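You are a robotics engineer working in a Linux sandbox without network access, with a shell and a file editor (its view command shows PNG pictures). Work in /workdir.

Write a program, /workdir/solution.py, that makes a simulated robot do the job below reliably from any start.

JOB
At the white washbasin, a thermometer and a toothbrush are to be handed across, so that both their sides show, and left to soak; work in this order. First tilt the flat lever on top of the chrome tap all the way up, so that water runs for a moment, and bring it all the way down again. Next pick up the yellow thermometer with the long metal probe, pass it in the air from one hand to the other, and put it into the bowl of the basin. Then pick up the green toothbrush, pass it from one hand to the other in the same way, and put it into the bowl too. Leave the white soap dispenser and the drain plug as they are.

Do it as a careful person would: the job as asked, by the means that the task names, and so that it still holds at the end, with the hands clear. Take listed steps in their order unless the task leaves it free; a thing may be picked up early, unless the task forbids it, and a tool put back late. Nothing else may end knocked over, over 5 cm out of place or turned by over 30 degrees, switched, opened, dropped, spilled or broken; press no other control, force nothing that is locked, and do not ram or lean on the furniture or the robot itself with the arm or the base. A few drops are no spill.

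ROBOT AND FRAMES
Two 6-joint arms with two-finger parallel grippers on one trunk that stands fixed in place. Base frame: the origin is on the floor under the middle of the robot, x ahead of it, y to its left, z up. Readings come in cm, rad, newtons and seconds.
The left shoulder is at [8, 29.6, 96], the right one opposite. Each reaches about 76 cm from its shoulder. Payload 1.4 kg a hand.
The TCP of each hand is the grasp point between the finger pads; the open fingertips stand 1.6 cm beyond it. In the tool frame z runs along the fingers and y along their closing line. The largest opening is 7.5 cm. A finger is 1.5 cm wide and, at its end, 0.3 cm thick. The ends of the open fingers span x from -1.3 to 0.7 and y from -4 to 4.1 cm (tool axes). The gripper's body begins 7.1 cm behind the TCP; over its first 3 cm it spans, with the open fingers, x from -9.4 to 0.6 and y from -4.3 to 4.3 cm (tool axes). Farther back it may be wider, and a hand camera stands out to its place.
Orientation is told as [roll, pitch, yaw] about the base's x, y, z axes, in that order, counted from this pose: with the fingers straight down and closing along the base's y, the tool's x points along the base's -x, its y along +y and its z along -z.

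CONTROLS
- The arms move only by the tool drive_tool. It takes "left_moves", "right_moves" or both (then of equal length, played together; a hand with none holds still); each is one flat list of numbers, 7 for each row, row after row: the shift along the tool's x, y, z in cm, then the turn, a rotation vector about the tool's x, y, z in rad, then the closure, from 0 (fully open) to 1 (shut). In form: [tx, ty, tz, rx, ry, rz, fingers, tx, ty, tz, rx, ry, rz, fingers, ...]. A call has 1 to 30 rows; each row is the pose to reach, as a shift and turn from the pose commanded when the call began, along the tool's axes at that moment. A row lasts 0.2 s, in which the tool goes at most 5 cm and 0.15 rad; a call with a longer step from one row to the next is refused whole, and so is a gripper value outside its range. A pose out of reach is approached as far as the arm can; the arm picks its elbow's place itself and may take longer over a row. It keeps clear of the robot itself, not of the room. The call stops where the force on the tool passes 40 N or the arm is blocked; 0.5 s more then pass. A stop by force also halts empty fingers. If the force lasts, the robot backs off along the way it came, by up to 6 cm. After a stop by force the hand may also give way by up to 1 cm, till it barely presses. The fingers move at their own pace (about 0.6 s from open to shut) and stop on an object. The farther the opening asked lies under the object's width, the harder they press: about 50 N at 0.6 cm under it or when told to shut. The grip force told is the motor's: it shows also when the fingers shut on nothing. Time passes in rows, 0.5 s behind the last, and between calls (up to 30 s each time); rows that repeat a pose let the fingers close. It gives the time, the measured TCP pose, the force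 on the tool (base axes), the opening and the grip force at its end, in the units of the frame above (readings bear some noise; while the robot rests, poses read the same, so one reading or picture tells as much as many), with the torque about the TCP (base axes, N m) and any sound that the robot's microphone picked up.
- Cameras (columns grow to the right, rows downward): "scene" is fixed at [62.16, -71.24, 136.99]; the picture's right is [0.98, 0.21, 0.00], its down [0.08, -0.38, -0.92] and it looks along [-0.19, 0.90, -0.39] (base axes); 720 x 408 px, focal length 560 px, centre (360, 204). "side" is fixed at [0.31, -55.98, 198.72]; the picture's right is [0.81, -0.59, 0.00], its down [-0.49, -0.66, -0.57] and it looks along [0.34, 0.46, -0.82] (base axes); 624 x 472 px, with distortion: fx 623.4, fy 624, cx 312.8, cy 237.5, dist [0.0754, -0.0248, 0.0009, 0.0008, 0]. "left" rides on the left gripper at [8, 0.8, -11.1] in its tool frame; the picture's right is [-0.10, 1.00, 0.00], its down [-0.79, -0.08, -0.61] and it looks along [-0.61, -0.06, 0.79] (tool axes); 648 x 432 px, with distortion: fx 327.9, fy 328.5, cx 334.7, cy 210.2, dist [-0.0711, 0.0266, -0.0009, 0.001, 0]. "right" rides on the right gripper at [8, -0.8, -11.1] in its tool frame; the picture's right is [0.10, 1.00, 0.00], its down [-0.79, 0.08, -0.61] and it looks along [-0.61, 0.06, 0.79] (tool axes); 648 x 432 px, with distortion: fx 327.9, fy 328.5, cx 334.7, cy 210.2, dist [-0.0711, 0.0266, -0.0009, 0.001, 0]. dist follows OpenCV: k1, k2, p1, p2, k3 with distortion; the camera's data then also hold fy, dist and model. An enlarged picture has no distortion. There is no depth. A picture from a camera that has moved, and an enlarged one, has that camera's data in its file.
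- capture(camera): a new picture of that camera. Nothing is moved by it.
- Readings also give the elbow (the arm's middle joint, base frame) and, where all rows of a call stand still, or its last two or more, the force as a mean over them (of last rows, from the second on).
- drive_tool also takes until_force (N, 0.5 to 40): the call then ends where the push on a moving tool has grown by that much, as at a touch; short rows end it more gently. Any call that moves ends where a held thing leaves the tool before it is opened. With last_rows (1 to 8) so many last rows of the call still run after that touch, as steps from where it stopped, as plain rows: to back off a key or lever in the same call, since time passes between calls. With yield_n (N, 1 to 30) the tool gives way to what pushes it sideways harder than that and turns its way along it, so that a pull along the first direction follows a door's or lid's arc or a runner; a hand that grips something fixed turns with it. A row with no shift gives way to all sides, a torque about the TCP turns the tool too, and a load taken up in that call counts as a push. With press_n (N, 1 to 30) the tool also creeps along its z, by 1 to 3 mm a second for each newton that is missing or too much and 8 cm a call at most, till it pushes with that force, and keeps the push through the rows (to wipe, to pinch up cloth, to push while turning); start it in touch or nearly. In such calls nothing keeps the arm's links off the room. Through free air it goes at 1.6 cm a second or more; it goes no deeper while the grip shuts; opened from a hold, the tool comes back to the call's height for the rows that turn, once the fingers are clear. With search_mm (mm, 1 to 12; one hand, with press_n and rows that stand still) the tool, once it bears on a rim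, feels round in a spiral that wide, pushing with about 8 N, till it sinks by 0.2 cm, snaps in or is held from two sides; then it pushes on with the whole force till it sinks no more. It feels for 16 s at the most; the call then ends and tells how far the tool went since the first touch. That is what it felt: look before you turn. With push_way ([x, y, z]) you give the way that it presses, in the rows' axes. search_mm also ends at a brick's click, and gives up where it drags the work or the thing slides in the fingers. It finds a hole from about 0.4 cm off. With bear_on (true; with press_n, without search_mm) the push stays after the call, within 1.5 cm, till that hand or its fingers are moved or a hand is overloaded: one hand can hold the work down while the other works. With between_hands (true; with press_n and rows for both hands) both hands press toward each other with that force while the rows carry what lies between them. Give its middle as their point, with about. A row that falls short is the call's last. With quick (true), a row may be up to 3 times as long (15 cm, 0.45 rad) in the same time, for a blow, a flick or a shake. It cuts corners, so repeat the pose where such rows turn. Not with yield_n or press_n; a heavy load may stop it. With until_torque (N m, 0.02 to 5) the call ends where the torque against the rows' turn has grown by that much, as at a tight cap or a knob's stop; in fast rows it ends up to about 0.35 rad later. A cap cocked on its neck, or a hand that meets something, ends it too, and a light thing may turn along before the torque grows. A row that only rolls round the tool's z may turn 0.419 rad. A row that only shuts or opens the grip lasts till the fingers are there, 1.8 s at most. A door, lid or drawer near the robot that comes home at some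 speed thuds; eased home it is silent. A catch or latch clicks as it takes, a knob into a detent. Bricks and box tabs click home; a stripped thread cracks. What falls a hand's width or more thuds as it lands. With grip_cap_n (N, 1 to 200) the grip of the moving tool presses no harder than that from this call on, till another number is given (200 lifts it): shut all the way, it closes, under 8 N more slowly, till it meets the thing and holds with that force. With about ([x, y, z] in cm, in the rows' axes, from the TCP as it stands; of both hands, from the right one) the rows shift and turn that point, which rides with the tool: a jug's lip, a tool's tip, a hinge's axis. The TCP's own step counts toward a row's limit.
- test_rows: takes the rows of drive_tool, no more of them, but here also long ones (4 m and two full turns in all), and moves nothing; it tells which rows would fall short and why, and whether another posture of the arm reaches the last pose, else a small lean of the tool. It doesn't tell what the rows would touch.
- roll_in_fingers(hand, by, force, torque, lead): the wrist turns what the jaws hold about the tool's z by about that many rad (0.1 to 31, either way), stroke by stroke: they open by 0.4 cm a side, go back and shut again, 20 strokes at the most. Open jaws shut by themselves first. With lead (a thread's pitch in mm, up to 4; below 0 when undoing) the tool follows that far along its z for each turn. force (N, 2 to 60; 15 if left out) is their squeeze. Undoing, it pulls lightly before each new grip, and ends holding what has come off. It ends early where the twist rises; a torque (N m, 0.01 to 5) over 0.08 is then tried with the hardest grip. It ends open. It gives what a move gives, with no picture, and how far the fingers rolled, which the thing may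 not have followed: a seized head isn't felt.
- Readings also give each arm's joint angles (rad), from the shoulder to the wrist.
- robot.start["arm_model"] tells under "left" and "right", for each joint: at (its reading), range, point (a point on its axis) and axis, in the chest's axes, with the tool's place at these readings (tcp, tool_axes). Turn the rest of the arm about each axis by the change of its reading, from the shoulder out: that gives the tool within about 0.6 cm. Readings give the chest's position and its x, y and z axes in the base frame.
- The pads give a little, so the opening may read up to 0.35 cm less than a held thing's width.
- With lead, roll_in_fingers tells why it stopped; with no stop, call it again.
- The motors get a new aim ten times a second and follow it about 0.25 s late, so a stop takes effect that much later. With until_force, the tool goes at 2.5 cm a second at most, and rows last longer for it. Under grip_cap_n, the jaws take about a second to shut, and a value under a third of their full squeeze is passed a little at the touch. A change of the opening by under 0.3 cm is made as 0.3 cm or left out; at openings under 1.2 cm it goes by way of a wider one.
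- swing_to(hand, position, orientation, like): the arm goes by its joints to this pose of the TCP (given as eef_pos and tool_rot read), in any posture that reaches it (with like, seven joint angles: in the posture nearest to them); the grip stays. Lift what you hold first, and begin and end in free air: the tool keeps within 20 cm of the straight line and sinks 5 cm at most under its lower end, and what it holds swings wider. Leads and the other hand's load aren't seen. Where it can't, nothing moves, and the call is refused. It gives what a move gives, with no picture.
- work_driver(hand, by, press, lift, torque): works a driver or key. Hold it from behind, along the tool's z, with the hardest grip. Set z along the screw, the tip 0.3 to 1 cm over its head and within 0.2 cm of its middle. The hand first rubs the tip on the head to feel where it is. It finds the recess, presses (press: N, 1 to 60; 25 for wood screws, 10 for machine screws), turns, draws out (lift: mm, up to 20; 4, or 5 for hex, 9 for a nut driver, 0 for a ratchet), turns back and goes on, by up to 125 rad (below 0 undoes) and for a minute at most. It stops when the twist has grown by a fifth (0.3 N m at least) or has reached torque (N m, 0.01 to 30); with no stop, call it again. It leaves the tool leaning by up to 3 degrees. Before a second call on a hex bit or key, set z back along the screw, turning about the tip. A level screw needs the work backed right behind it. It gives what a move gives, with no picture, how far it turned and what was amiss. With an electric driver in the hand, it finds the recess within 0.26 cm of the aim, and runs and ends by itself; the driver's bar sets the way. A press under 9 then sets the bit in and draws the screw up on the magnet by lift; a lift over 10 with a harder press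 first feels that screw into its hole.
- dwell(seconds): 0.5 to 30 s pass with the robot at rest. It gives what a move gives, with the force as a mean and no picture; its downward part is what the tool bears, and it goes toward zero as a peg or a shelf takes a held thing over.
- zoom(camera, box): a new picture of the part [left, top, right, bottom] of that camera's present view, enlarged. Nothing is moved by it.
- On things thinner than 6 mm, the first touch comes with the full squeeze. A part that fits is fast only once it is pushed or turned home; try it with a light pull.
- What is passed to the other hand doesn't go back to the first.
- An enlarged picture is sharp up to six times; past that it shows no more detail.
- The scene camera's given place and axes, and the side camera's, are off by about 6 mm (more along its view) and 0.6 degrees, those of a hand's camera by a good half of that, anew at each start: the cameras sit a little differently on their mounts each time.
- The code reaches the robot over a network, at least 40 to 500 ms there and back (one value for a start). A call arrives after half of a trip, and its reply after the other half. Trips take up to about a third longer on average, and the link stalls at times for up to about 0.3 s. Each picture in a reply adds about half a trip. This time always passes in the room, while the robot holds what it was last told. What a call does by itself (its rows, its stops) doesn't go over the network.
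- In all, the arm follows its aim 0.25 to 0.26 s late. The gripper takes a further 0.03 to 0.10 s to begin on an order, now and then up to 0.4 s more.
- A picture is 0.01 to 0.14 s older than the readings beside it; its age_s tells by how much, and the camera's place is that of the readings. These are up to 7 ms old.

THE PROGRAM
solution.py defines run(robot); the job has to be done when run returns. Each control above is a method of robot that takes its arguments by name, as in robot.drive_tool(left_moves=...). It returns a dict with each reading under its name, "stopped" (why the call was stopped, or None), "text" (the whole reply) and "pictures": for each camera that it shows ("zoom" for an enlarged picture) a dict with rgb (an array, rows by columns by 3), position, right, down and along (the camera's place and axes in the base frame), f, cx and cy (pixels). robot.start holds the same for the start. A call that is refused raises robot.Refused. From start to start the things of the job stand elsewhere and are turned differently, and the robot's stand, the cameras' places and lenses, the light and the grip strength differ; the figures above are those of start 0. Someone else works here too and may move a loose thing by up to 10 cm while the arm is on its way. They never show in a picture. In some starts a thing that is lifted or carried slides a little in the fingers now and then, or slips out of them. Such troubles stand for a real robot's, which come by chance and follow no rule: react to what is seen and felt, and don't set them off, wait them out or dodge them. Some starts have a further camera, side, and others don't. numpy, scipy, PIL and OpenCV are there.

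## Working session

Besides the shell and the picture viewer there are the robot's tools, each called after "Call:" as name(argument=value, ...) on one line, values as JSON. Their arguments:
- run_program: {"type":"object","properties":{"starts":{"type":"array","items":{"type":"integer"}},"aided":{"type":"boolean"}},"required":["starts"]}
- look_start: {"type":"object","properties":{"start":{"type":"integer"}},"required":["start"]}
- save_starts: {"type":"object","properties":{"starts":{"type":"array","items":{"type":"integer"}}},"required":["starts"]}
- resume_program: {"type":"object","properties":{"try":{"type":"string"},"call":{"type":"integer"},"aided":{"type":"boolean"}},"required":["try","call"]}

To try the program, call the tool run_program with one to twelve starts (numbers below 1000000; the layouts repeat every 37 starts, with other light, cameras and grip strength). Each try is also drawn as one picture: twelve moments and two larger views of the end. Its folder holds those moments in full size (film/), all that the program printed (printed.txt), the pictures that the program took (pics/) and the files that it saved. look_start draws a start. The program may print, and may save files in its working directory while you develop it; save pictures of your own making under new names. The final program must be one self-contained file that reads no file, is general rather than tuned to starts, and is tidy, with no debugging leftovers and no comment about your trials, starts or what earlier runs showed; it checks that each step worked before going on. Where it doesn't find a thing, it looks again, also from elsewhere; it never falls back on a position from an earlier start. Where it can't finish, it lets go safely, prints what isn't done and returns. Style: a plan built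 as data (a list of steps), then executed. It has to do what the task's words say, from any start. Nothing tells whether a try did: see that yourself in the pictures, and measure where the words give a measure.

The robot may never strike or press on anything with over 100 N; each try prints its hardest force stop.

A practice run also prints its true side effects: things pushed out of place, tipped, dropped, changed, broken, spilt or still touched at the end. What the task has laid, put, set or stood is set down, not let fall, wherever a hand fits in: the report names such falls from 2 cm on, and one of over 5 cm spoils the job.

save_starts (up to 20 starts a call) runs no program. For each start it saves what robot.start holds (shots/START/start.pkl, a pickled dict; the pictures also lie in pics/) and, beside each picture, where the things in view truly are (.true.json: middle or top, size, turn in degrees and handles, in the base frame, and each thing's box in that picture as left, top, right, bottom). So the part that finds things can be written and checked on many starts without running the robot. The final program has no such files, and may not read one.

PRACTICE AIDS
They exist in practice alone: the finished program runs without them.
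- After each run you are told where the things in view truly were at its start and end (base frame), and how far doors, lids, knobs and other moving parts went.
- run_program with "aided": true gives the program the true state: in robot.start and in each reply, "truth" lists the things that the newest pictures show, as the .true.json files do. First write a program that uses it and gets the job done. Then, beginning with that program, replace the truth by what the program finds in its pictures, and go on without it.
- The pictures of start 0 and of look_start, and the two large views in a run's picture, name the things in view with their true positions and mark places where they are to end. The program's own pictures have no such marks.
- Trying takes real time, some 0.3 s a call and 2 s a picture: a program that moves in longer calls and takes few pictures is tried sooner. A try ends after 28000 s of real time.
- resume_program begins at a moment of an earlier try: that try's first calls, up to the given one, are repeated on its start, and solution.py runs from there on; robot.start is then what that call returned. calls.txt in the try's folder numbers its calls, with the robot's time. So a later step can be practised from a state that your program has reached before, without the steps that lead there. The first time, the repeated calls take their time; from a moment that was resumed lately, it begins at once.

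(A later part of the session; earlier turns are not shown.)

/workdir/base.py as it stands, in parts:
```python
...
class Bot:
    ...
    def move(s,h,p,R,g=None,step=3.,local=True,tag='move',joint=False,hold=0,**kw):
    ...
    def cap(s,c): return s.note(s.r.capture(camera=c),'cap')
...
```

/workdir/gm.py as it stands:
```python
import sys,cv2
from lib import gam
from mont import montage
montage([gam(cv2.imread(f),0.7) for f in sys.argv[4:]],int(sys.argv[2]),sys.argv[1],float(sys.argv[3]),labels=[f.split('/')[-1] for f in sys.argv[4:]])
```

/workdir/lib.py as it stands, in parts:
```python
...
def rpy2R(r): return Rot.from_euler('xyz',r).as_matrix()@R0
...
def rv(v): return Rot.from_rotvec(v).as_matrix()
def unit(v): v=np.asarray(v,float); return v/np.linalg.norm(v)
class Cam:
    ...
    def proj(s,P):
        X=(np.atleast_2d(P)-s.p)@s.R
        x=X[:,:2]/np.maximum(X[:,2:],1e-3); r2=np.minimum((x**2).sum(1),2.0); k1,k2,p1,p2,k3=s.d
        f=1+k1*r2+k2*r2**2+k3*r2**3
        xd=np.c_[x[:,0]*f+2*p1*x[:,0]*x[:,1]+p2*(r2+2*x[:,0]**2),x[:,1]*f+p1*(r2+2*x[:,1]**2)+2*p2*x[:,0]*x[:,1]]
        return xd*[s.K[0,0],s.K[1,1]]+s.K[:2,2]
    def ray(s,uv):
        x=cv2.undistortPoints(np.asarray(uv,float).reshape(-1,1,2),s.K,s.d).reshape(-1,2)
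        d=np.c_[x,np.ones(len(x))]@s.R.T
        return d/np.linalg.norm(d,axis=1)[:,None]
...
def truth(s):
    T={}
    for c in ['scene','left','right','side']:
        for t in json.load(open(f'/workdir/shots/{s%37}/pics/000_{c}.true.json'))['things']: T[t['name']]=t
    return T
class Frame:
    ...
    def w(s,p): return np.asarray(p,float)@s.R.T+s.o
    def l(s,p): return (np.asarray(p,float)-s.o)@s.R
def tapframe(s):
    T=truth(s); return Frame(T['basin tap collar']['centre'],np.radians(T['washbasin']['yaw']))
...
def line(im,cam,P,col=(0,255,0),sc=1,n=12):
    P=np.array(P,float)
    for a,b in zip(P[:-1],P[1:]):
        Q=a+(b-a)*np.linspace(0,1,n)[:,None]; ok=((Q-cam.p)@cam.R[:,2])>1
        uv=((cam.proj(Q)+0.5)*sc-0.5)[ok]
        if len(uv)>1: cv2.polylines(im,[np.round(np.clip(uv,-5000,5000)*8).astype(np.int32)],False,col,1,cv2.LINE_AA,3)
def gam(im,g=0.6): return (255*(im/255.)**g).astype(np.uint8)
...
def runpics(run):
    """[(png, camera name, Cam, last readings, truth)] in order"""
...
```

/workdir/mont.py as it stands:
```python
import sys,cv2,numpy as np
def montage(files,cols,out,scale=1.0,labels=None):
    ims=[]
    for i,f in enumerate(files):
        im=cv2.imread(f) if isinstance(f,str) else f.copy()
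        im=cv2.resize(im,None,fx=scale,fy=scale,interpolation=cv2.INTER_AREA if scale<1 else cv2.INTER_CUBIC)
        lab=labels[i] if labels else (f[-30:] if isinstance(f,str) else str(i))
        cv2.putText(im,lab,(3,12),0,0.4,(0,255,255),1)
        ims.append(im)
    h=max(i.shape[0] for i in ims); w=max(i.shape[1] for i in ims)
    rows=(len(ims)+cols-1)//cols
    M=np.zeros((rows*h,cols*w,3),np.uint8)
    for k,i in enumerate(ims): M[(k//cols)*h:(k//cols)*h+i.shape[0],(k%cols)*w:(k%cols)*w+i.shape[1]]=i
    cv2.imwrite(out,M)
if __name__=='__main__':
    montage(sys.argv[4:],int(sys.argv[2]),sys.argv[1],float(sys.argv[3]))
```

View /workdir/v/a.png

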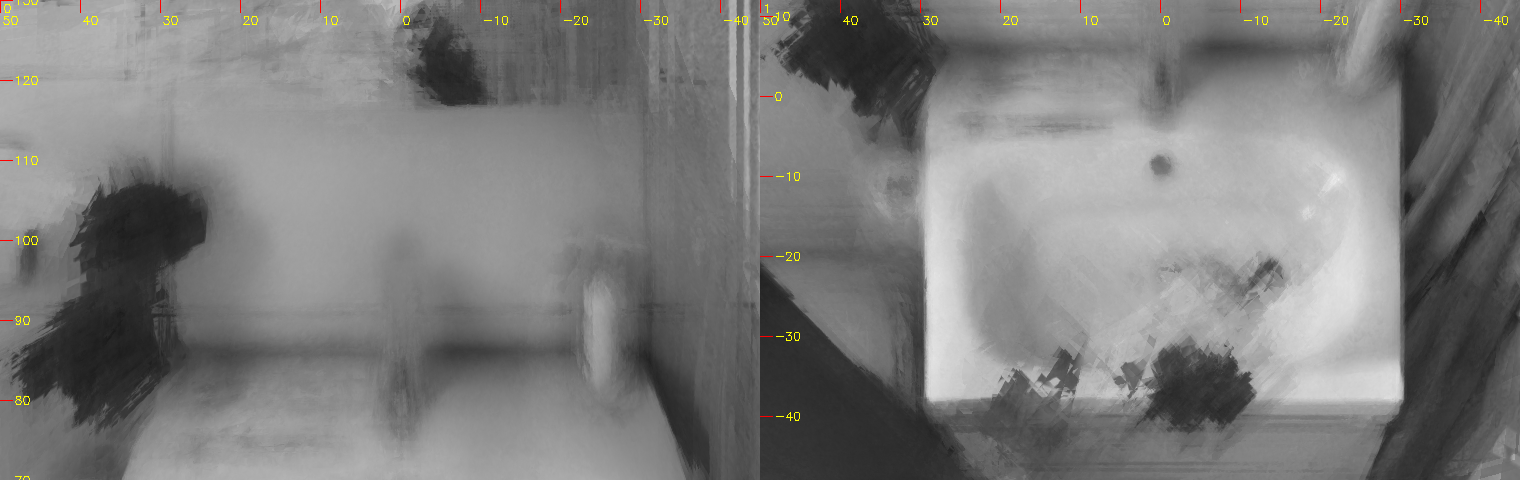

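```bash
cd /workdir; cat > grid.py <<'E'
import sys,cv2,numpy as np
from lib import gam
def crop(f,box=None,sc=2,step=20,g=0.8):
    im=cv2.imread(f); H,W=im.shape[:2]; x0,y0,x1,y1=box or (0,0,W,H)
    c=cv2.resize(gam(im[y0:y1,x0:x1],g),None,fx=sc,fy=sc,interpolation=cv2.INTER_CUBIC)
    for x in range((x0//step+1)*step,x1,step):
        X=int((x-x0+.5)*sc); cv2.line(c,(X,0),(X,6),(0,0,255)); cv2.putText(c,str(x),(X-10,18),0,.35,(0,255,255))
        for y in range((y0//step+1)*step,y1,step): cv2.circle(c,(X,int((y-y0+.5)*sc)),1,(0,0,255),-1)
    for y in range((y0//step+1)*step,y1,step):
        Y=int((y-y0+.5)*sc); cv2.putText(c,str(y),(0,Y+4),0,.35,(0,255,255))
    return c
E
python3 - <<'E'
import sys; sys.path.insert(0,'/workdir')
from grid import *
from mont import montage
montage([crop('runs/004_start0/pics/041_right.png',(0,0,648,300),1.5,50),crop('runs/003_start0/pics/028_zoom.png',(40,20,560,408),1.5,50),crop('runs/004_start0/pics/035_zoom.png',(100,60,648,432),1.5,50),crop('runs/004_start0/pics/053_zoom.png',(0,0,648,432),1.3,50)],2,'v/a.png',1)
E
```

```text
(no output)
```

View /workdir/v/a.png

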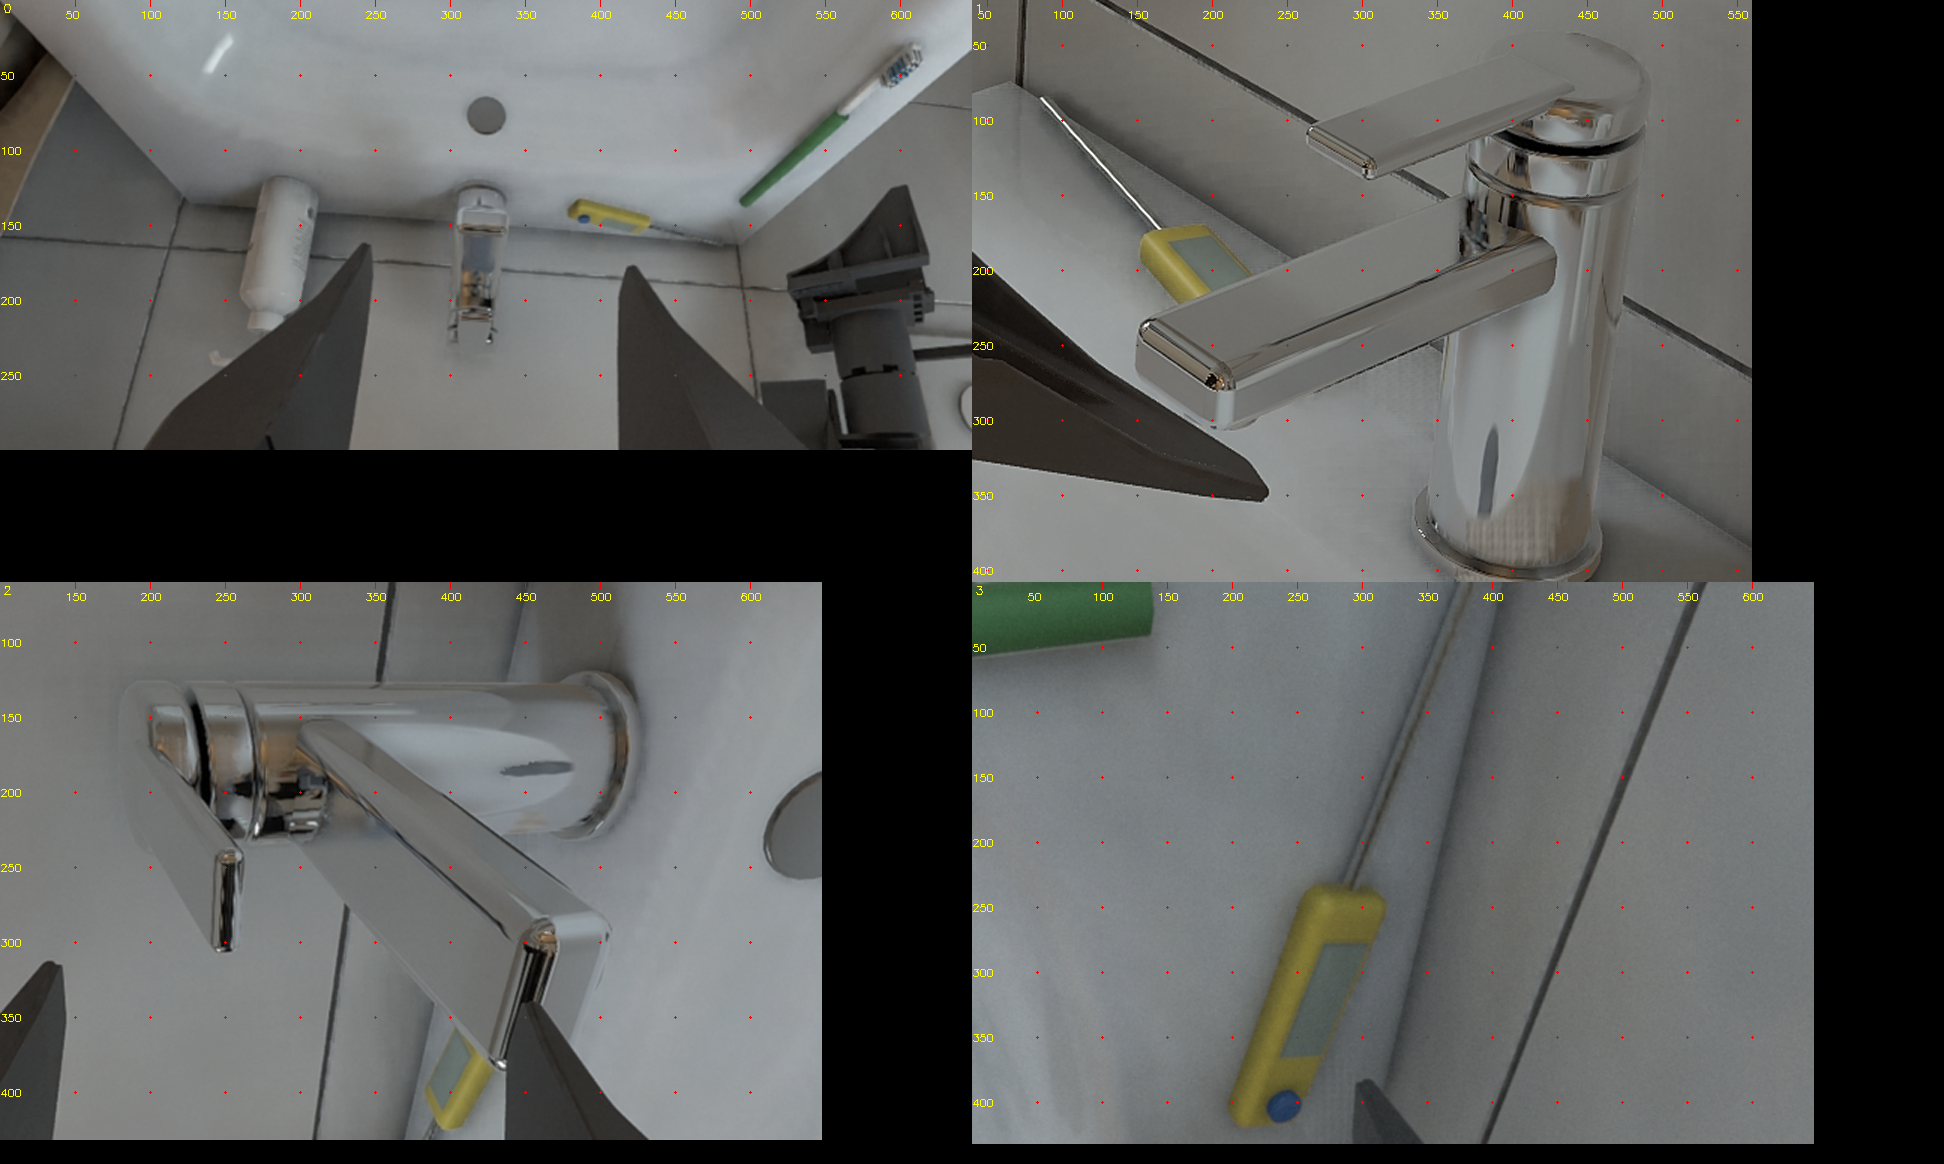

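```bash
cd /workdir; cat > t6.py <<'E'
from lib import *
from scipy.optimize import least_squares
np.set_printoptions(precision=2,suppress=True,linewidth=200)
F=tapframe(0)
P3={os.path.basename(p[0])[:3]:p for p in runpics('runs/003_start0')}; P4={os.path.basename(p[0])[:3]:p for p in runpics('runs/004_start0')}
k=1/0.85
views=[
 ('right',[(P4['041'],dict(ov=(324,76.5),x1=(495.5,190.5),x2=(112,164.5),d1=(492,164),d2=(124,131),btn=(389,145),tip=(480,163),g0=(497,134),g1=(562.5,76),lR=(302,226),lL=(327.5,227),sR=(307.5,152.5),sL=(335.5,154)),[(0,157.5),(280,176)])]),
 ('scene',[(P3['028'],dict(d1=(71,77),tip=(86,85),lL=(264,110),lR=(305,133),sL=(154,237),sR=(205,274),root=(165,172)),[(130,24),(345,152),(475,218),(558,270)])]),
 ('right',[(P4['035'],dict(lR=(251,239),lL=(248,305),sR=(459,292),sL=(433,381)),[(360,62),(354,128),(331,278),(310,430)]),(P4['034'],dict(ov=(526,112),d1=(366,265)),[])]),
 ('left',[(P4['053'],dict(btn=(240,403),root=(291,236),g0=(138,12)),[(560,0),(385,432)]),(P4['051'],dict(ov=(269.5*k,(953-742)*k),g1=(82*k,(778-742)*k)),[])]),
 ('right',[(P4['044'],dict(ov=((349-0)*k,(490-371)*k),btn=(402*k,(568-371)*k),d1=(504*k,(599-371)*k),d2=(156*k,(515-371)*k),g0=(520*k,(573-371)*k),plug=(363*k,(386-371)*k)),[])]),
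 ('right',[(P4['046'],dict(ov=((823-551)*k,(623-371)*k),plug=((816-551)*k,(550-371)*k),btn=((880-551)*k,(675-371)*k)),[])]),
]
init=dict(ov=[-6.5,0,83],tip=[5.3,27,85.9],root=[2.3,15.8,86.4],g0=[-3,24.5,86.4],g1=[-14,25,86.4],lev=[-8.3,1.3,101],sp=[-12,1.6,96],w=[5.8,91.2,29,-30.5])
keys=list(init); x0=np.concatenate([init[a] for a in keys]); n0=len(x0)
def model(x):
    m={};i=0
    for a in keys: m[a]=x[i:i+len(init[a])]; i+=len(init[a])
    u,z,v1,v2=m['w']; m.update(x1=[u,v1,z],x2=[u,v2,z],d1=[u,v1,85.8],d2=[u,v2,85.8],btn=[.71,10.18,87.4],plug=[-17.68,-1.98,77.9],lL=m['lev'],lR=m['lev']*[1,-1,1],sL=m['sp'],sR=m['sp']*[1,-1,1]); return m
def res(x,show=False):
    m=model(x); r=[[(m['g0'][2]-86.4)*10,(m['g1'][2]-86.4)*10,(m['tip'][2]-85.95)*10,(m['lev'][2]-101)*5,(m['w'][0]-5.8)*3]]
    for j,(h,pics) in enumerate(views):
        e=x[n0+6*j:n0+6*j+6]; r.append(e[:3]/0.6); r.append(e[3:]/np.radians(.6 if h=='scene' else 4))
        for (f,_,cam,rd,_t),pts,hl in pics:
            c=cam.p if h=='scene' else np.array(rd[h+'_eef_pos']); E=rv(e[3:])
            inv=lambda P:(F.w(P)-c-e[:3])@E+c
            rr=[cam.proj(inv(m[a]))[0]-uv for a,uv in pts.items()]
            for uv in hl:
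                d=E@cam.ray([uv])[0]; o=E@(cam.p-c)+c+e[:3]; n=unit(np.cross(F.R[:,1],F.w(m['x1'])-o)); rr.append([n@d*cam.K[0,0]])
            rr=np.concatenate(rr); r.append(rr/1.5)
            if show: print(f[-14:],rr.round(1))
        if show: print('   ',h,'dpos',e[:3]@F.R,'drot',np.degrees(e[3:])@F.R, '' if h=='scene' else ('tool axes',e[:3]@rpy2R(rd[h+'_tool_rot']),np.degrees(e[3:])@rpy2R(rd[h+'_tool_rot'])))
    return np.concatenate(r)
s=least_squares(res,np.r_[x0,np.zeros(6*len(views))],loss='soft_l1'); res(s.x,True); m=model(s.x)
for a in keys: print(a,m[a])
E
python3 t6.py
```

```text
/041_right.png [ -2.4   0.2   0.1   1.5   0.9  -0.7  -0.4  -1.2  -2.2   1.8  -0.5   0.7   3.7  -0.2   0.7   0.8  -0.9  -0.3   3.7 -13.4  -0.3 -13.   -1.2   1.1   1.4   2.1  -1.3  -0.4]
    right dpos [ 0.64  0.09 -0.78] drot [0.81 1.17 0.78] ('tool axes', array([-0.08,  0.08,  1.01]), array([-1.12,  1.17, -0.17]))
s/028_zoom.png [-1.   0.2  0.5  0.3 -0.5 -0.8  0.6  0.6 -0.5  0.5  0.3 -0.4  0.2 -0.2  0.4  3.9 -3.4 -0. ]
    scene dpos [-0.05 -0.2   0.07] drot [ 0.26  0.06 -0.28] 
s/035_zoom.png [-0.3  0.3 -0.3 -0.3  0.   0.2  0.6 -0.4 -1.1  1.7 -0.3 -0.2]
/034_right.png [-0.4  0.8  0.1 -0.5]
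    right dpos [ 0.03  0.1  -0.79] drot [ 0.65  1.79 -0.67] ('tool axes', array([-0.11,  0.73,  0.3 ]), array([-1.79,  0.39,  0.84]))
s/053_zoom.png [ 0.3 -0.  -0.2 -0.1  0.3  0.3 -0.8  2.5]
s/051_left.png [-10.4  -1.8  -0.2  -0.2]
    left dpos [-0.02  0.84 -0.94] drot [ 0.91 -3.67  0.6 ] ('tool axes', array([ 1.03, -0.24,  0.68]), array([-3.69,  0.87,  0.54]))
/044_right.png [-0.7  1.3 -0.6 -2.  -0.8  0.6  0.4  0.1  1.3 -0.3  0.4 -0.1]
    right dpos [ 0.19 -0.1  -0.15] drot [0.96 2.63 0.17] ('tool axes', array([-0.1 , -0.06,  0.23]), array([-1.09,  2.57, -0.3 ]))
/046_right.png [-0.6 -0.3  0.7  1.1 -0.  -0.5]
    right dpos [ 0.57  0.3  -0.09] drot [ 0.85  1.18 -0.44] ('tool axes', array([-0.56,  0.31,  0.11]), array([-0.83,  1.2 ,  0.45]))
ov [-7.16 -0.26 83.16]
tip [ 5.77 27.87 85.97]
root [ 2.28 17.48 86.87]
g0 [-3.15 24.91 86.35]
g1 [-15.23  24.95  86.42]
lev [ -8.27   1.09 101.26]
sp [-13.1    1.41  97.18]
w [  5.81  91.08  29.35 -30.07]
```

```bash
cd /workdir; cat >> t6.py <<'E'
from mont import montage
import copy
def box(x0,x1,y0,y1,z0,z1):
    return [[[x0,y0,z],[x1,y0,z],[x1,y1,z],[x0,y1,z],[x0,y0,z]] for z in(z0,z1)]+[[[x,y,z0],[x,y,z1]] for x in(x0,x1) for y in(y0,y1)]
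def circ(c,r,a=(1,0,0),b=(0,1,0)): t=np.linspace(0,6.284,25); return [np.array(c)+r*(np.outer(np.cos(t),a)+np.outer(np.sin(t),b))]
M=box(-8.4,0,-1.25,1.25,100.9,101.5)+box(-13.3,0,-1.65,1.65,95.3,97.2)+circ([0,0,85.8],2.8)+circ([0,0,98],2.3)+circ([0,0,101.3],2.3)+circ(m['ov'],1.4,(0,1,0),(.75,0,.66))+circ([-17.68,-1.98,77.9],3.2)+[[[5.8,-45,91.1],[5.8,45,91.1]],[[5.8,29.35,85],[5.8,29.35,120]],[[5.8,-30.07,85],[5.8,-30.07,120]],[[-38.5,-30.1,85.8],[-38.5,29.4,85.8],[5.8,29.4,85.8],[5.8,-30.1,85.8],[-38.5,-30.1,85.8]]]
ims=[]
for j,(h,pics) in enumerate(views):
    e=s.x[n0+6*j:n0+6*j+6]; (f,_,cam,rd,_t),_,_=pics[0]
    if j==3: f,_,cam,rd,_t=P4['057']
    c=cam.p if h=='scene' else np.array(rd[h+'_eef_pos']); E=rv(e[3:]); cam=copy.copy(cam); cam.p=E@(cam.p-c)+c+e[:3]; cam.R=E@cam.R
    im=gam(cam.rgb[:,:,::-1].copy(),.7)
    for L in M: line(im,cam,F.w(L),(0,255,0))
    ims.append(im)
montage(ims,3,'v/a.png',1)
E
python3 t6.py >/dev/null
```

```text
(no output)
```

View /workdir/v/a.png

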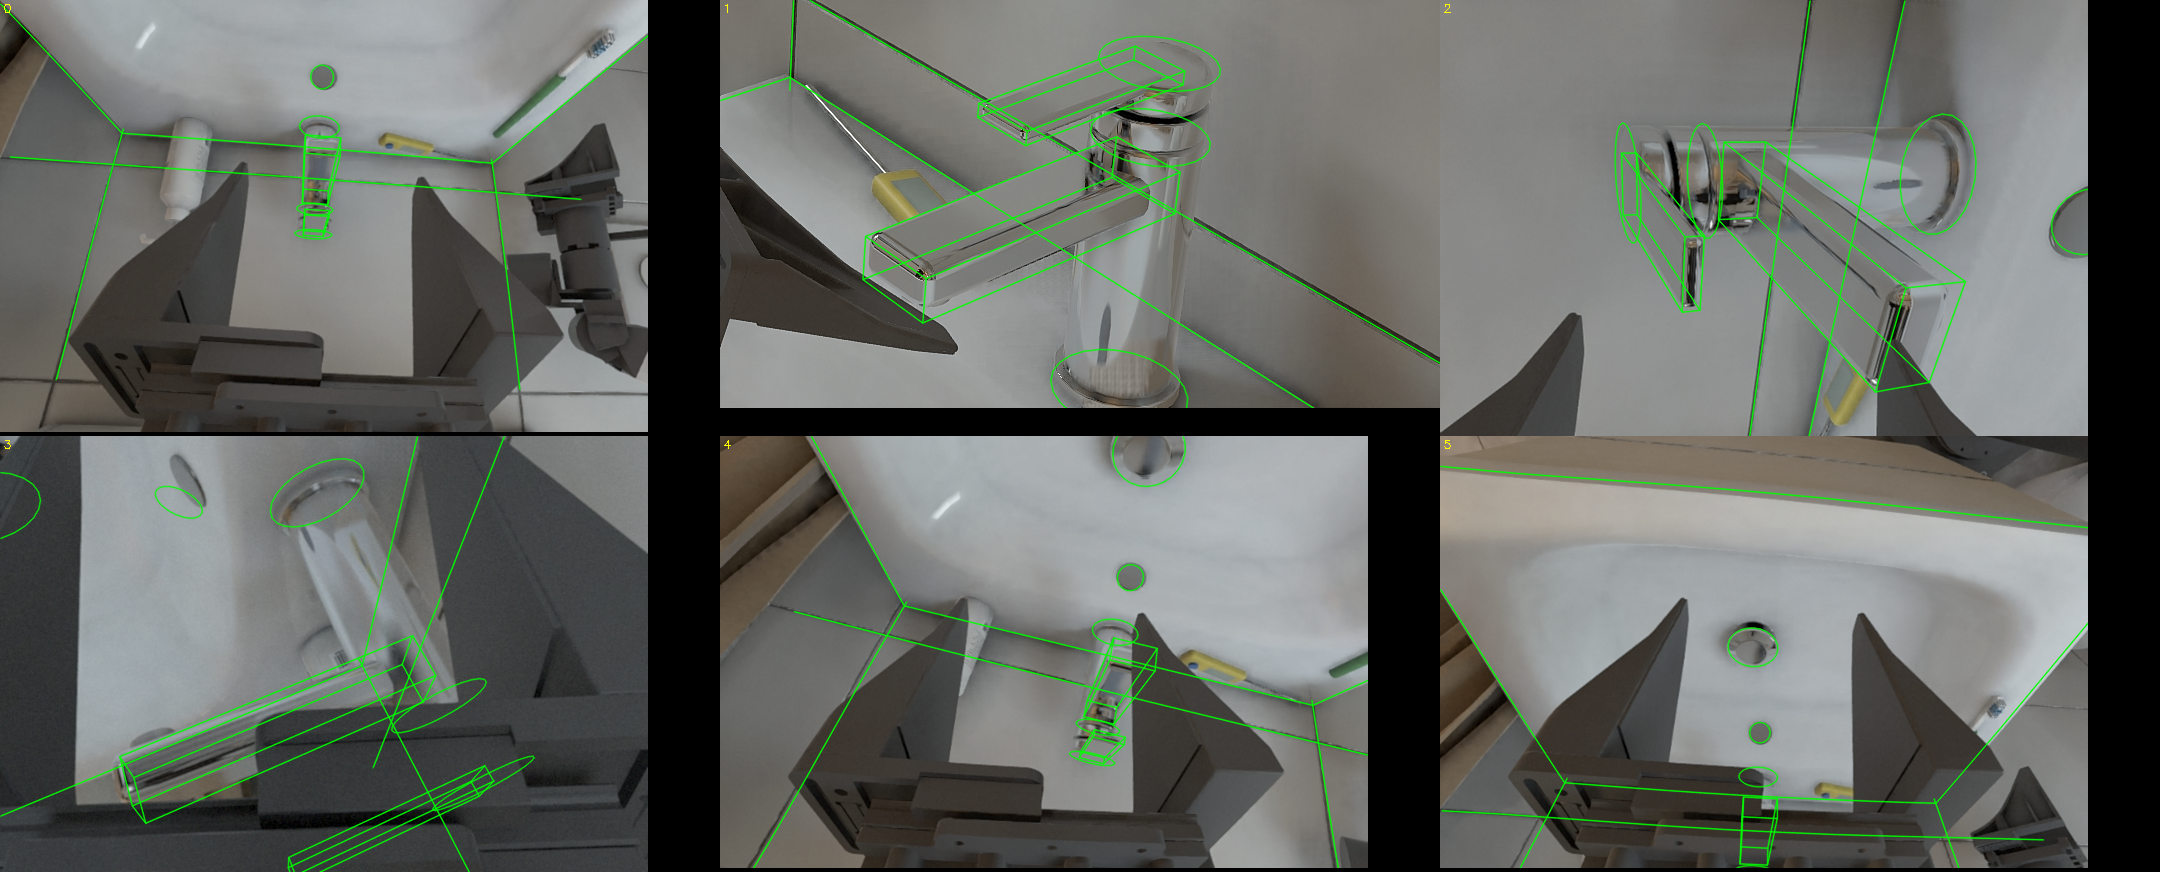

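```bash
mkdir -p /workdir/src; cd /workdir
cat > src/a_geom.py <<'E'
"""Run the tap for a moment, then hand the thermometer and the toothbrush across and lay them in the bowl.

Lengths are in cm. Poses are 4 x 4 matrices. The work is planned in the basin's frame: its origin is on the
floor under the tap, its x points at the wall, its y to the left and its z up. The hand cameras find that frame,
and the true pose of each hand in it, from the overflow, the plug, the rim and the tile joints.
"""
import itertools

import cv2
import numpy as np
from scipy import ndimage
from scipy.optimize import least_squares
from scipy.spatial.transform import Rotation

X, Y, Z = np.eye(3)
DEG = np.pi / 180


# ---------------------------------------------------------------- geometry

def unit(v):
    v = np.asarray(v, float)
    return v / np.linalg.norm(v)


def rot(vector):
    return cv2.Rodrigues(np.asarray(vector, float))[0]


def rotvec(matrix):
    return Rotation.from_matrix(matrix).as_rotvec()


def pose(place=(0, 0, 0), axes=np.eye(3)):
    out = np.eye(4)
    out[:3, :3], out[:3, 3] = axes, place
    return out


def twist(six):
    """The pose that is shifted by the first three numbers and turned by the last three."""
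    return pose(six[:3], rot(six[3:]))


def untwist(frame):
    return np.r_[frame[:3, 3], rotvec(frame[:3, :3])]


def inv(frame):
    return pose(-frame[:3, 3] @ frame[:3, :3], frame[:3, :3].T)


def carry(frame, points):
    return np.asarray(points, float) @ frame[:3, :3].T + frame[:3, 3]


def shifted(frame, by):
    return pose(frame[:3, 3] + by, frame[:3, :3])


def axes_from(z, x):
    """Axes with this z, and with their x as near to the given one as can be."""
    z = unit(z)
    x = unit(np.asarray(x, float) - z * (z @ np.asarray(x, float)))
    return np.c_[x, np.cross(z, x), z]


def between(a, b, share):
    turn = rotvec(a[:3, :3].T @ b[:3, :3])
    return pose(a[:3, 3] + share * (b[:3, 3] - a[:3, 3]), a[:3, :3] @ rot(share * turn))


def apart(a, b):
    """Distance and angle between two poses."""
    return np.linalg.norm(a[:3, 3] - b[:3, 3]), np.linalg.norm(rotvec(a[:3, :3].T @ b[:3, :3]))


def box_distance(points, low, high):
    out = np.maximum(np.subtract(low, points), points - high)
    return np.linalg.norm(np.maximum(out, 0), axis=-1) + np.minimum(out.max(-1), 0)


def post_distance(points, x, y, radius, top):
    out = np.stack([np.hypot(points[..., 0] - x, points[..., 1] - y) - radius, points[..., 2] - top], -1)
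    return np.linalg.norm(np.maximum(out, 0), axis=-1) + np.minimum(out.max(-1), 0)


def rod(start, end, radius, count):
    """Balls (x, y, z, radius) along a line."""
    return np.c_[np.linspace(start, end, count), np.full(count, radius)]


def carry_balls(frame, balls):
    return np.c_[carry(frame, balls[:, :3]), balls[:, 3]]


def ball_gap(a, b):
    return (np.linalg.norm(a[:, None, :3] - b[None, :, :3], axis=-1) - a[:, None, 3] - b[None, :, 3]).min()


E
cat > src/b_world.py <<'E'
# ---------------------------------------------------------------- the washbasin's shape, in its own frame

DECK = 85.7
WALL = 5.8
RIM_LOW, RIM_HIGH = np.array([-38.5, -30.1]), np.array([WALL, 29.4])
BOWL_MIDDLE, BOWL_HALF, BOWL_DEPTH = np.array([-19.8, -0.3]), np.array([14.6, 24.0]), 9.6
PLUG, PLUG_RADIUS = np.array([-17.68, -1.98, 77.9]), 3.2
OVERFLOW, OVERFLOW_NORMAL, OVERFLOW_RADIUS = np.array([-7.16, -0.26, 83.16]), unit([-0.8, 0, 0.6]), 1.45
JOINT_HEIGHT, JOINT_LEFT, JOINT_RIGHT = 91.1, 29.35, -30.07
LEVER_PIVOT, LEVER_TIP, LEVER_TRAVEL = np.array([1.3, 0.0, 100.0]), np.array([-8.3, 0.0, 101.0]), 28 * DEG
SPOUT = ([-13.3, -1.7, 95.0], [0, 1.7, 97.0])
LEVER = ([-8.4, -1.3, 100.6], [0, 1.3, 101.4])
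CABINET = ([-4.8, -32, 122.7], [20, 31.2, 220])
FLUSH_PLATE = ([3.8, 45, 94], [20, 72, 113])
TOWEL = ([-45, -80, 0], [20, -31, 115])
DISPENSER_ZONE = ([-5, -30, 80], [20, -13, 105.5])


def bowl_radius(points):
    """0 in the middle of the bowl, 1 on its edge."""
    return ((np.abs(points[..., :2] - BOWL_MIDDLE) / BOWL_HALF) ** 4).sum(-1) ** 0.25


def surface_height(points):
    return DECK - BOWL_DEPTH * (1 - np.minimum(bowl_radius(points), 1) ** 3.5)


def basin_distance(points):
    height = surface_height(points)
    slope = np.hypot(surface_height(points + 0.3 * X) - height, surface_height(points + 0.3 * Y) - height) / 0.3
    above = (points[..., 2] - height) / np.hypot(1, slope)
    return np.maximum(above, box_distance(points, [*RIM_LOW, 0], [*RIM_HIGH, DECK]))


def room_distance(points, lever=True):
    """Distance to all that is fixed, but for the basin itself."""
    boxes = [SPOUT, CABINET, FLUSH_PLATE, TOWEL, DISPENSER_ZONE] + [LEVER] * lever
    return np.min([WALL - points[..., 0], post_distance(points, 0, 0, 2.35, 101.6),
                   post_distance(points, 0, 0, 2.8, DECK + 0.7), post_distance(points, *PLUG[:2], PLUG_RADIUS, PLUG[2]),
                   *(box_distance(points, *box) for box in boxes)], axis=0)


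E
cat > src/c_arm.py <<'E'
# ---------------------------------------------------------------- the arm's shape and kinematics

FINGER_TIP = 1.6
FULL_OPENING = 7.5
FINGER_PROFILE = np.array([  # along the tool's z: z, the back edge's x, thickness
    [1.6, -0.65, 0.3], [0.4, -1.8, 0.5], [-1.0, -3.2, 0.8], [-2.5, -4.7, 1.25], [-4.0, -6.4, 1.85],
    [-5.0, -8.5, 2.3], [-5.8, -9.4, 2.7], [-7.2, -9.4, 2.7]])
FINGER_EDGE = 0.65


def finger_points(opening, sign):
    points = [(x, sign * (opening / 2 + y), z) for z, back, thick in FINGER_PROFILE for y in (0, thick)
              for x in np.linspace(back, FINGER_EDGE, 2 + int(-back / 2.5))]
    return np.array(points)


def gripper_balls(opening, side):
    """The hand in its tool frame; the camera sits off the middle, towards the hand's own side."""
    fingers = np.r_[finger_points(opening, 1), finger_points(opening, -1)]
    plate = [(x, y, -8.1, 1.0) for x in np.linspace(-8.4, -0.4, 4) for y in np.linspace(-3.3, 3.3, 4)]
    return np.r_[np.c_[fingers, np.zeros(len(fingers))], plate, rod([-4.4, 0, -11], [-4.4, 0, -18], 3.0, 4),
                 rod([0, 0, -12], [7, 0.8 * side, -12], 0.8, 4), [[8.6, 0.8 * side, -12.1, 1.9]]]


class Chain:
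    """The six joints of one arm, in the base frame."""
    USED = [0, 1, 3, 4, 5, 6]

    def __init__(self, model, chest):
        self.home = np.array(model["at"])[self.USED]
        self.low, self.high = np.array(model["range"])[self.USED].T
        self.points = carry(chest, np.array(model["point"])[self.USED])
        self.axes = np.array([chest[:3, :3] @ unit(model["axis"][i]) for i in self.USED])
        self.tool = chest @ pose(model["tcp"], axes_from(model["tool_axes"][2], model["tool_axes"][0]))
        shoulder, elbow, wrist = self.points[1:4]
        outward = unit(np.cross(wrist - elbow, self.axes[2]))
        outward *= np.sign(outward @ (elbow - shoulder))
        hub = carry(self.tool, [-4.4, 0, -16.6])
        self.link_balls = [(1, rod(shoulder, elbow, 4.0, 5)), (2, rod(elbow + 5 * outward, wrist, 4.3, 7)),
                           (3, rod(hub + 6.0 * unit(self.points[4] - hub), hub + 6.6 * unit(self.points[4] - hub), 4.2, 2))]

    def links(self, q):
        frames, frame = [], np.eye(4)
        for point, axis, angle in zip(self.points, self.axes, q - self.home):
            turn = rot(axis * angle)
            frame = frame @ pose(point - turn @ point, turn)
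            frames.append(frame)
        return frames

    def forward(self, q):
        return self.links(q)[-1] @ self.tool

    def jacobian(self, q):
        """The tool's pose, and its shift and turn (base axes) for each joint's radian."""
        frames = np.array(self.links(q))
        tool = frames[-1] @ self.tool
        axes = np.einsum("nij,nj->ni", frames[:, :3, :3], self.axes)
        points = np.einsum("nij,nj->ni", frames[:, :3, :3], self.points) + frames[:, :3, 3]
        return tool, np.r_[np.cross(axes, tool[:3, 3] - points).T, axes.T]

    def inverse(self, goal, seed, margin=0.05):
        """Joint angles near the seed that reach the goal, or None."""
        q, weight = np.array(seed, float), np.array([1, 1, 1, 20, 20, 20])
        for _ in range(40):
            tool, jacobian = self.jacobian(q)
            miss = weight * np.r_[goal[:3, 3] - tool[:3, 3], cv2.Rodrigues(goal[:3, :3] @ tool[:3, :3].T)[0].ravel()]
            if np.linalg.norm(miss) < 0.01:
                return q
            jacobian = weight[:, None] * jacobian
            step = np.linalg.solve(jacobian.T @ jacobian + 0.5 * np.eye(6), jacobian.T @ miss)
            new = np.clip(q + step * min(1, 0.5 / np.abs(step).max()), self.low + margin, self.high - margin)
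            if np.abs(new - q).max() < 1e-4:
                break
            q = new
        return None

    def balls(self, q):
        frames = self.links(q)
        return np.concatenate([carry_balls(frames[i], balls) for i, balls in self.link_balls])


E
cat > t7.py <<'E'
import sys,pickle,time
for f in ['a_geom','b_world','c_arm']: exec(open(f'src/{f}.py').read())
from lib import truth,tapframe
np.set_printoptions(precision=2,suppress=True,linewidth=200)
d=pickle.load(open('shots/0/start.pkl','rb')); ch=Chain(d['arm_model']['left'],pose(d['chest position']))
for s in range(37):
    T=truth(s); F=tapframe(s); B=pose(F.o,F.R); t=T['bath thermometer']; yaw=(t['yaw']-45)*DEG; ax=rot(Z*yaw)@X
    c=F.l(t['centre'])-5.1*ax; c[2]=DECK+.7
    a=ax*np.sign(ax[1]); best=[]
    for th,ph,sft,dy in itertools.product([25,32,40],[0,5,10,15,20],[2.2,-2.2],[0,8,-8]):
        aa=rot(Z*dy*DEG)@a; R=axes_from(-Z,aa); R=rot(aa*ph*DEG*-1)@R@rot(Y*th*DEG*-1)
        w=4.0; g=pose(c+sft*ax,R); g=shifted(g,-R[:,2]*0.9)
        b=carry_balls(g,gripper_balls(w,1)); low=b[:,2].min(); g=shifted(g,Z*(DECK-low)); g=shifted(g,R[:,1]*0); b=carry_balls(g,gripper_balls(w,1))
        cl=(room_distance(b[:,:3])-b[:,3]).min()
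        best.append((min(cl,.6)-ph*.03-abs(dy)*.02-(sft<0)*.05-abs(th-32)*.003,cl,th,ph,sft,dy,g))
    best.sort(key=lambda x:-x[0]); sc,cl,th,ph,sft,dy,g=best[0]
    q=ch.inverse(B@g,ch.home); ab=carry_balls(inv(B),ch.balls(q)) if q is not None else None
    print(s,c[:2],round(t['yaw']-45),'cl %.2f'%cl,th,ph,sft,dy,g[:3,2],q,None if q is None else (room_distance(ab[:,:3])-ab[:,3]).min().round(1))
E
python3 t7.py
```

```text
0 [ 1.58 12.96] 75 cl 0.62 32 10 -2.2 8 [ 0.08 -0.54 -0.84] [ 0.37  1.14  0.54  0.9   1.42 -0.55] 0.6
1 [1.31 8.36] 84 cl 0.62 40 5 -2.2 8 [ 0.09 -0.64 -0.76] [ 0.34  0.95  0.96  0.55  1.37 -0.38] -0.0
2 [1.98 8.38] 98 cl 0.76 32 10 2.2 0 [ 0.22 -0.5  -0.84] [ 0.35  0.86  1.07  0.63  1.56 -0.34] 1.3
3 [1.84 6.78] 90 cl 0.80 32 15 2.2 0 [ 0.22 -0.53 -0.82] [ 0.37  0.89  1.02  0.61  1.56 -0.49] 2.0
4 [ 0.78 10.81] 90 cl 0.81 32 5 2.2 0 [ 0.07 -0.53 -0.84] [ 0.3   0.78  1.21  0.61  1.39 -0.46] -0.3
5 [ 0.49 15.44] -82 cl 0.56 40 0 -2.2 0 [ 0.09 -0.64 -0.77] [ 0.23  0.53  1.69  0.27  1.31 -0.33] -0.3
6 [ 2.65 15.14] -88 cl 0.60 32 20 2.2 0 [ 0.31 -0.52 -0.8 ] [ 0.35  0.72  1.35  0.43  1.63 -0.52] 2.7
7 [-1.04 22.35] -91 cl 2.10 32 0 2.2 0 [-0.01 -0.53 -0.85] [ 0.22  0.54  1.61  0.51  1.28 -0.51] -0.5
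8 [ 0.85 12.15] 90 cl 0.73 32 5 2.2 0 [ 0.07 -0.53 -0.84] [ 0.33  0.94  0.91  0.74  1.4  -0.43] -0.2
9 [ 2.58 20.87] -88 cl 0.67 32 20 2.2 0 [ 0.31 -0.52 -0.8 ] [ 0.29  0.52  1.67  0.3   1.6  -0.57] 2.5
10 [1.71 9.28] 79 cl 0.61 32 15 -2.2 0 [ 0.11 -0.56 -0.82] [ 0.36  0.97  0.88  0.69  1.45 -0.65] 1.4
11 [ 2.07 26.6 ] -91 cl 0.67 25 15 2.2 0 [ 0.23 -0.43 -0.88] [ 0.29  0.59  1.51  0.54  1.57 -0.57] 1.4
12 [-0.01 14.17] -67 cl 0.62 32 0 -2.2 0 [ 0.21 -0.49 -0.85] [ 0.36  0.82  1.15  0.62  1.56 -0.02] 2.4
13 [ 0.71 10.6 ] 90 cl 0.88 32 5 2.2 0 [ 0.07 -0.53 -0.84] [ 0.3   0.78  1.2   0.62  1.39 -0.46] -0.2
14 [ 2.31 13.37] 85 cl 0.57 25 20 2.2 0 [ 0.27 -0.45 -0.85] [ 0.34  0.69  1.36  0.54  1.62 -0.63] 2.4
15 [ 1.52 21.29] -80 cl 0.51 40 5 -2.2 0 [ 0.18 -0.62 -0.76] [ 0.17  0.36  1.95  0.17  1.35 -0.4 ] 0.2
16 [2.   7.58] 79 cl 0.58 32 20 2.2 8 [ 0.26 -0.54 -0.8 ] [ 0.41  1.11  0.63  0.75  1.61 -0.55] 2.8
17 [ 2.68 19.89] -106 cl 0.59 32 20 2.2 8 [ 0.21 -0.57 -0.8 ] [ 0.28  0.53  1.66  0.31  1.49 -0.71] 2.1
18 [0.78 8.26] 90 cl 0.81 32 5 2.2 0 [ 0.07 -0.53 -0.84] [ 0.32  0.89  1.02  0.7   1.4  -0.44] -0.2
19 [ 2.99 16.77] -91 cl 0.36 25 20 2.2 0 [ 0.3  -0.43 -0.85] [ 0.39  0.99  0.83  0.78  1.68 -0.53] 2.5
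20 [ 1.39 22.79] -81 cl 0.63 40 5 -2.2 0 [ 0.17 -0.62 -0.76] [ 0.14  0.32  2.    0.16  1.33 -0.44] 0.1
21 [0.85 8.76] 90 cl 0.73 32 5 2.2 0 [ 0.07 -0.53 -0.84] [ 0.36  1.27  0.27  1.05  1.42 -0.41] -0.1
22 [ 1.04 21.02] -81 cl 0.71 32 5 -2.2 0 [ 0.16 -0.51 -0.84] [ 0.27  0.58  1.54  0.46  1.45 -0.35] 0.5
23 [-0.86 18.95] -93 cl 1.83 32 0 2.2 0 [-0.03 -0.53 -0.85] [ 0.26  0.65  1.42  0.59  1.28 -0.51] -0.6
24 [ 3.26 13.72] 107 cl 0.75 40 15 2.2 0 [ 0.38 -0.56 -0.74] [ 0.32  0.57  1.63  0.2   1.66 -0.3 ] 3.1
25 [-0.73 18.97] -81 cl 0.85 32 0 2.2 0 [ 0.08 -0.52 -0.85] [ 0.32  0.82  1.15  0.64  1.41 -0.26] 0.3
26 [-0.83 18.25] -87 cl 1.59 32 0 2.2 0 [ 0.03 -0.53 -0.85] [ 0.27  0.67  1.4   0.56  1.33 -0.4 ] -0.2
27 [ 3.04 22.62] -94 cl 0.45 32 20 2.2 8 [ 0.33 -0.51 -0.8 ] [ 0.33  0.64  1.49  0.37  1.64 -0.51] 2.7
28 [-0.02 14.85] 93 cl 1.01 32 0 2.2 0 [ 0.03 -0.53 -0.85] [ 0.25  0.64  1.44  0.55  1.32 -0.42] -0.9
29 [ 0.78 11.8 ] 90 cl 0.81 32 5 2.2 0 [ 0.07 -0.53 -0.84] [ 0.29  0.74  1.28  0.59  1.38 -0.47] -0.4
30 [ 2.38 13.14] 81 cl 0.82 25 20 -2.2 0 [ 0.24 -0.47 -0.85] [ 0.37  0.86  1.07  0.66  1.6  -0.66] 2.8
31 [ 0.6  13.95] 96 cl 1.23 32 5 2.2 0 [ 0.13 -0.52 -0.84] [ 0.29  0.65  1.44  0.51  1.44 -0.38] 0.6
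32 [ 1.8  16.19] 80 cl 0.79 25 15 -2.2 0 [ 0.16 -0.46 -0.88] [ 0.33  0.76  1.22  0.66  1.51 -0.67] 1.6
33 [ 2.57 17.55] -99 cl 0.64 25 20 2.2 0 [ 0.24 -0.47 -0.85] [ 0.33  0.68  1.38  0.53  1.58 -0.69] 2.4
34 [ 0.21 21.92] -94 cl 0.71 32 0 2.2 0 [-0.04 -0.53 -0.85] [ 0.2   0.58  1.53  0.57  1.24 -0.58] -2.1
35 [ 1.56 10.09] 74 cl 0.61 32 10 -2.2 8 [ 0.07 -0.55 -0.84] None None
36 [0.78 9.4 ] 90 cl 0.81 32 5 2.2 0 [ 0.07 -0.53 -0.84] [ 0.31  0.83  1.11  0.66  1.39 -0.45] -0.3
```

```bash
cd /workdir; cat > e3.py <<'E'
def run(robot):
    b=Bot(robot); F=b.F; D=np.pi/180
    sn=lambda a:np.sin(a*D); cs=lambda a:np.cos(a*D)
    def lean(th,ph,a=(0,1,0)):
        a=unit(a); return rv(-a*ph*D)@tool([0,0,-1],a)@rv([0,-th*D,0])
    b.move('right',[40,-30,97],tool([0,0,-1],[-1,0,0]),local=False)
    b.move('right',[46,-24,107],tool([sn(40)*.707,sn(40)*.707,-cs(40)],[-1,-1,0]),local=False,joint=True); b.cap('right')
    b.move('right',[-24,8,106],tool([sn(35),0,-cs(35)],[-1,0,0]),joint=True); b.cap('right')
    b.move('right',[-16,0,104],tool([sn(75),0,-cs(75)],[0,-1,0]),joint=True); b.cap('right')
    b.move('right',[-12.5,0,102.5],tool([sn(75),0,-cs(75)],[0,-1,0]),g=.68,hold=2); b.cap('right')
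    b.move('right',[-12.5,0,106],tool([sn(75),0,-cs(75)],[0,-1,0])); b.cap('right')
    b.move('right',[-24,0,104],tool([sn(75),0,-cs(75)],[0,-1,0]),g=0)
    b.move('right',[-26,-6,104],tool([sn(35),.3,-cs(35)],[-1,0,0]),joint=True); b.cap('right')
    b.move('left',[-8,36,95],lean(15,5),joint=True); b.cap('left')
    b.move('left',[-4,22,98],lean(30,10),joint=True); b.cap('left')
    b.move('left',[-1,20,93],lean(32,15),g=.45,hold=2); b.cap('left')
    b.move('left',[-1,12,93],lean(35,15)); b.cap('left')
    b.move('left',[-4,14,92],lean(35,0)); b.cap('left')
    b.move('left',[-12,18,98],lean(30,0))
    # hand-over poses: the thing's axis a points at the robot, closing lines upright
    a=unit([-.707,.707,0]); n=np.array([.707,.707,0]); c=np.array([-23,4,97])
    b.move('right',c-10*n,tool(n*cs(20)-a*sn(20),a),joint=True,g=0)
    b.move('left',c,tool(-n*cs(35)-a*sn(35),a),joint=True); b.cap('left'); b.cap('right')
    b.move('left',[-14,22,99],lean(35,0),joint=True)
    b.move('right',[-24,2,94],tool([sn(15),0,-cs(15)],[-1,.3,0]),joint=True); b.cap('right')
    b.move('right',[-22,6,86],lean(15,5,(-.2,1,0)),joint=True); b.cap('right')
E
cat base.py e3.py > solution.py
```

```text
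(no output)
```

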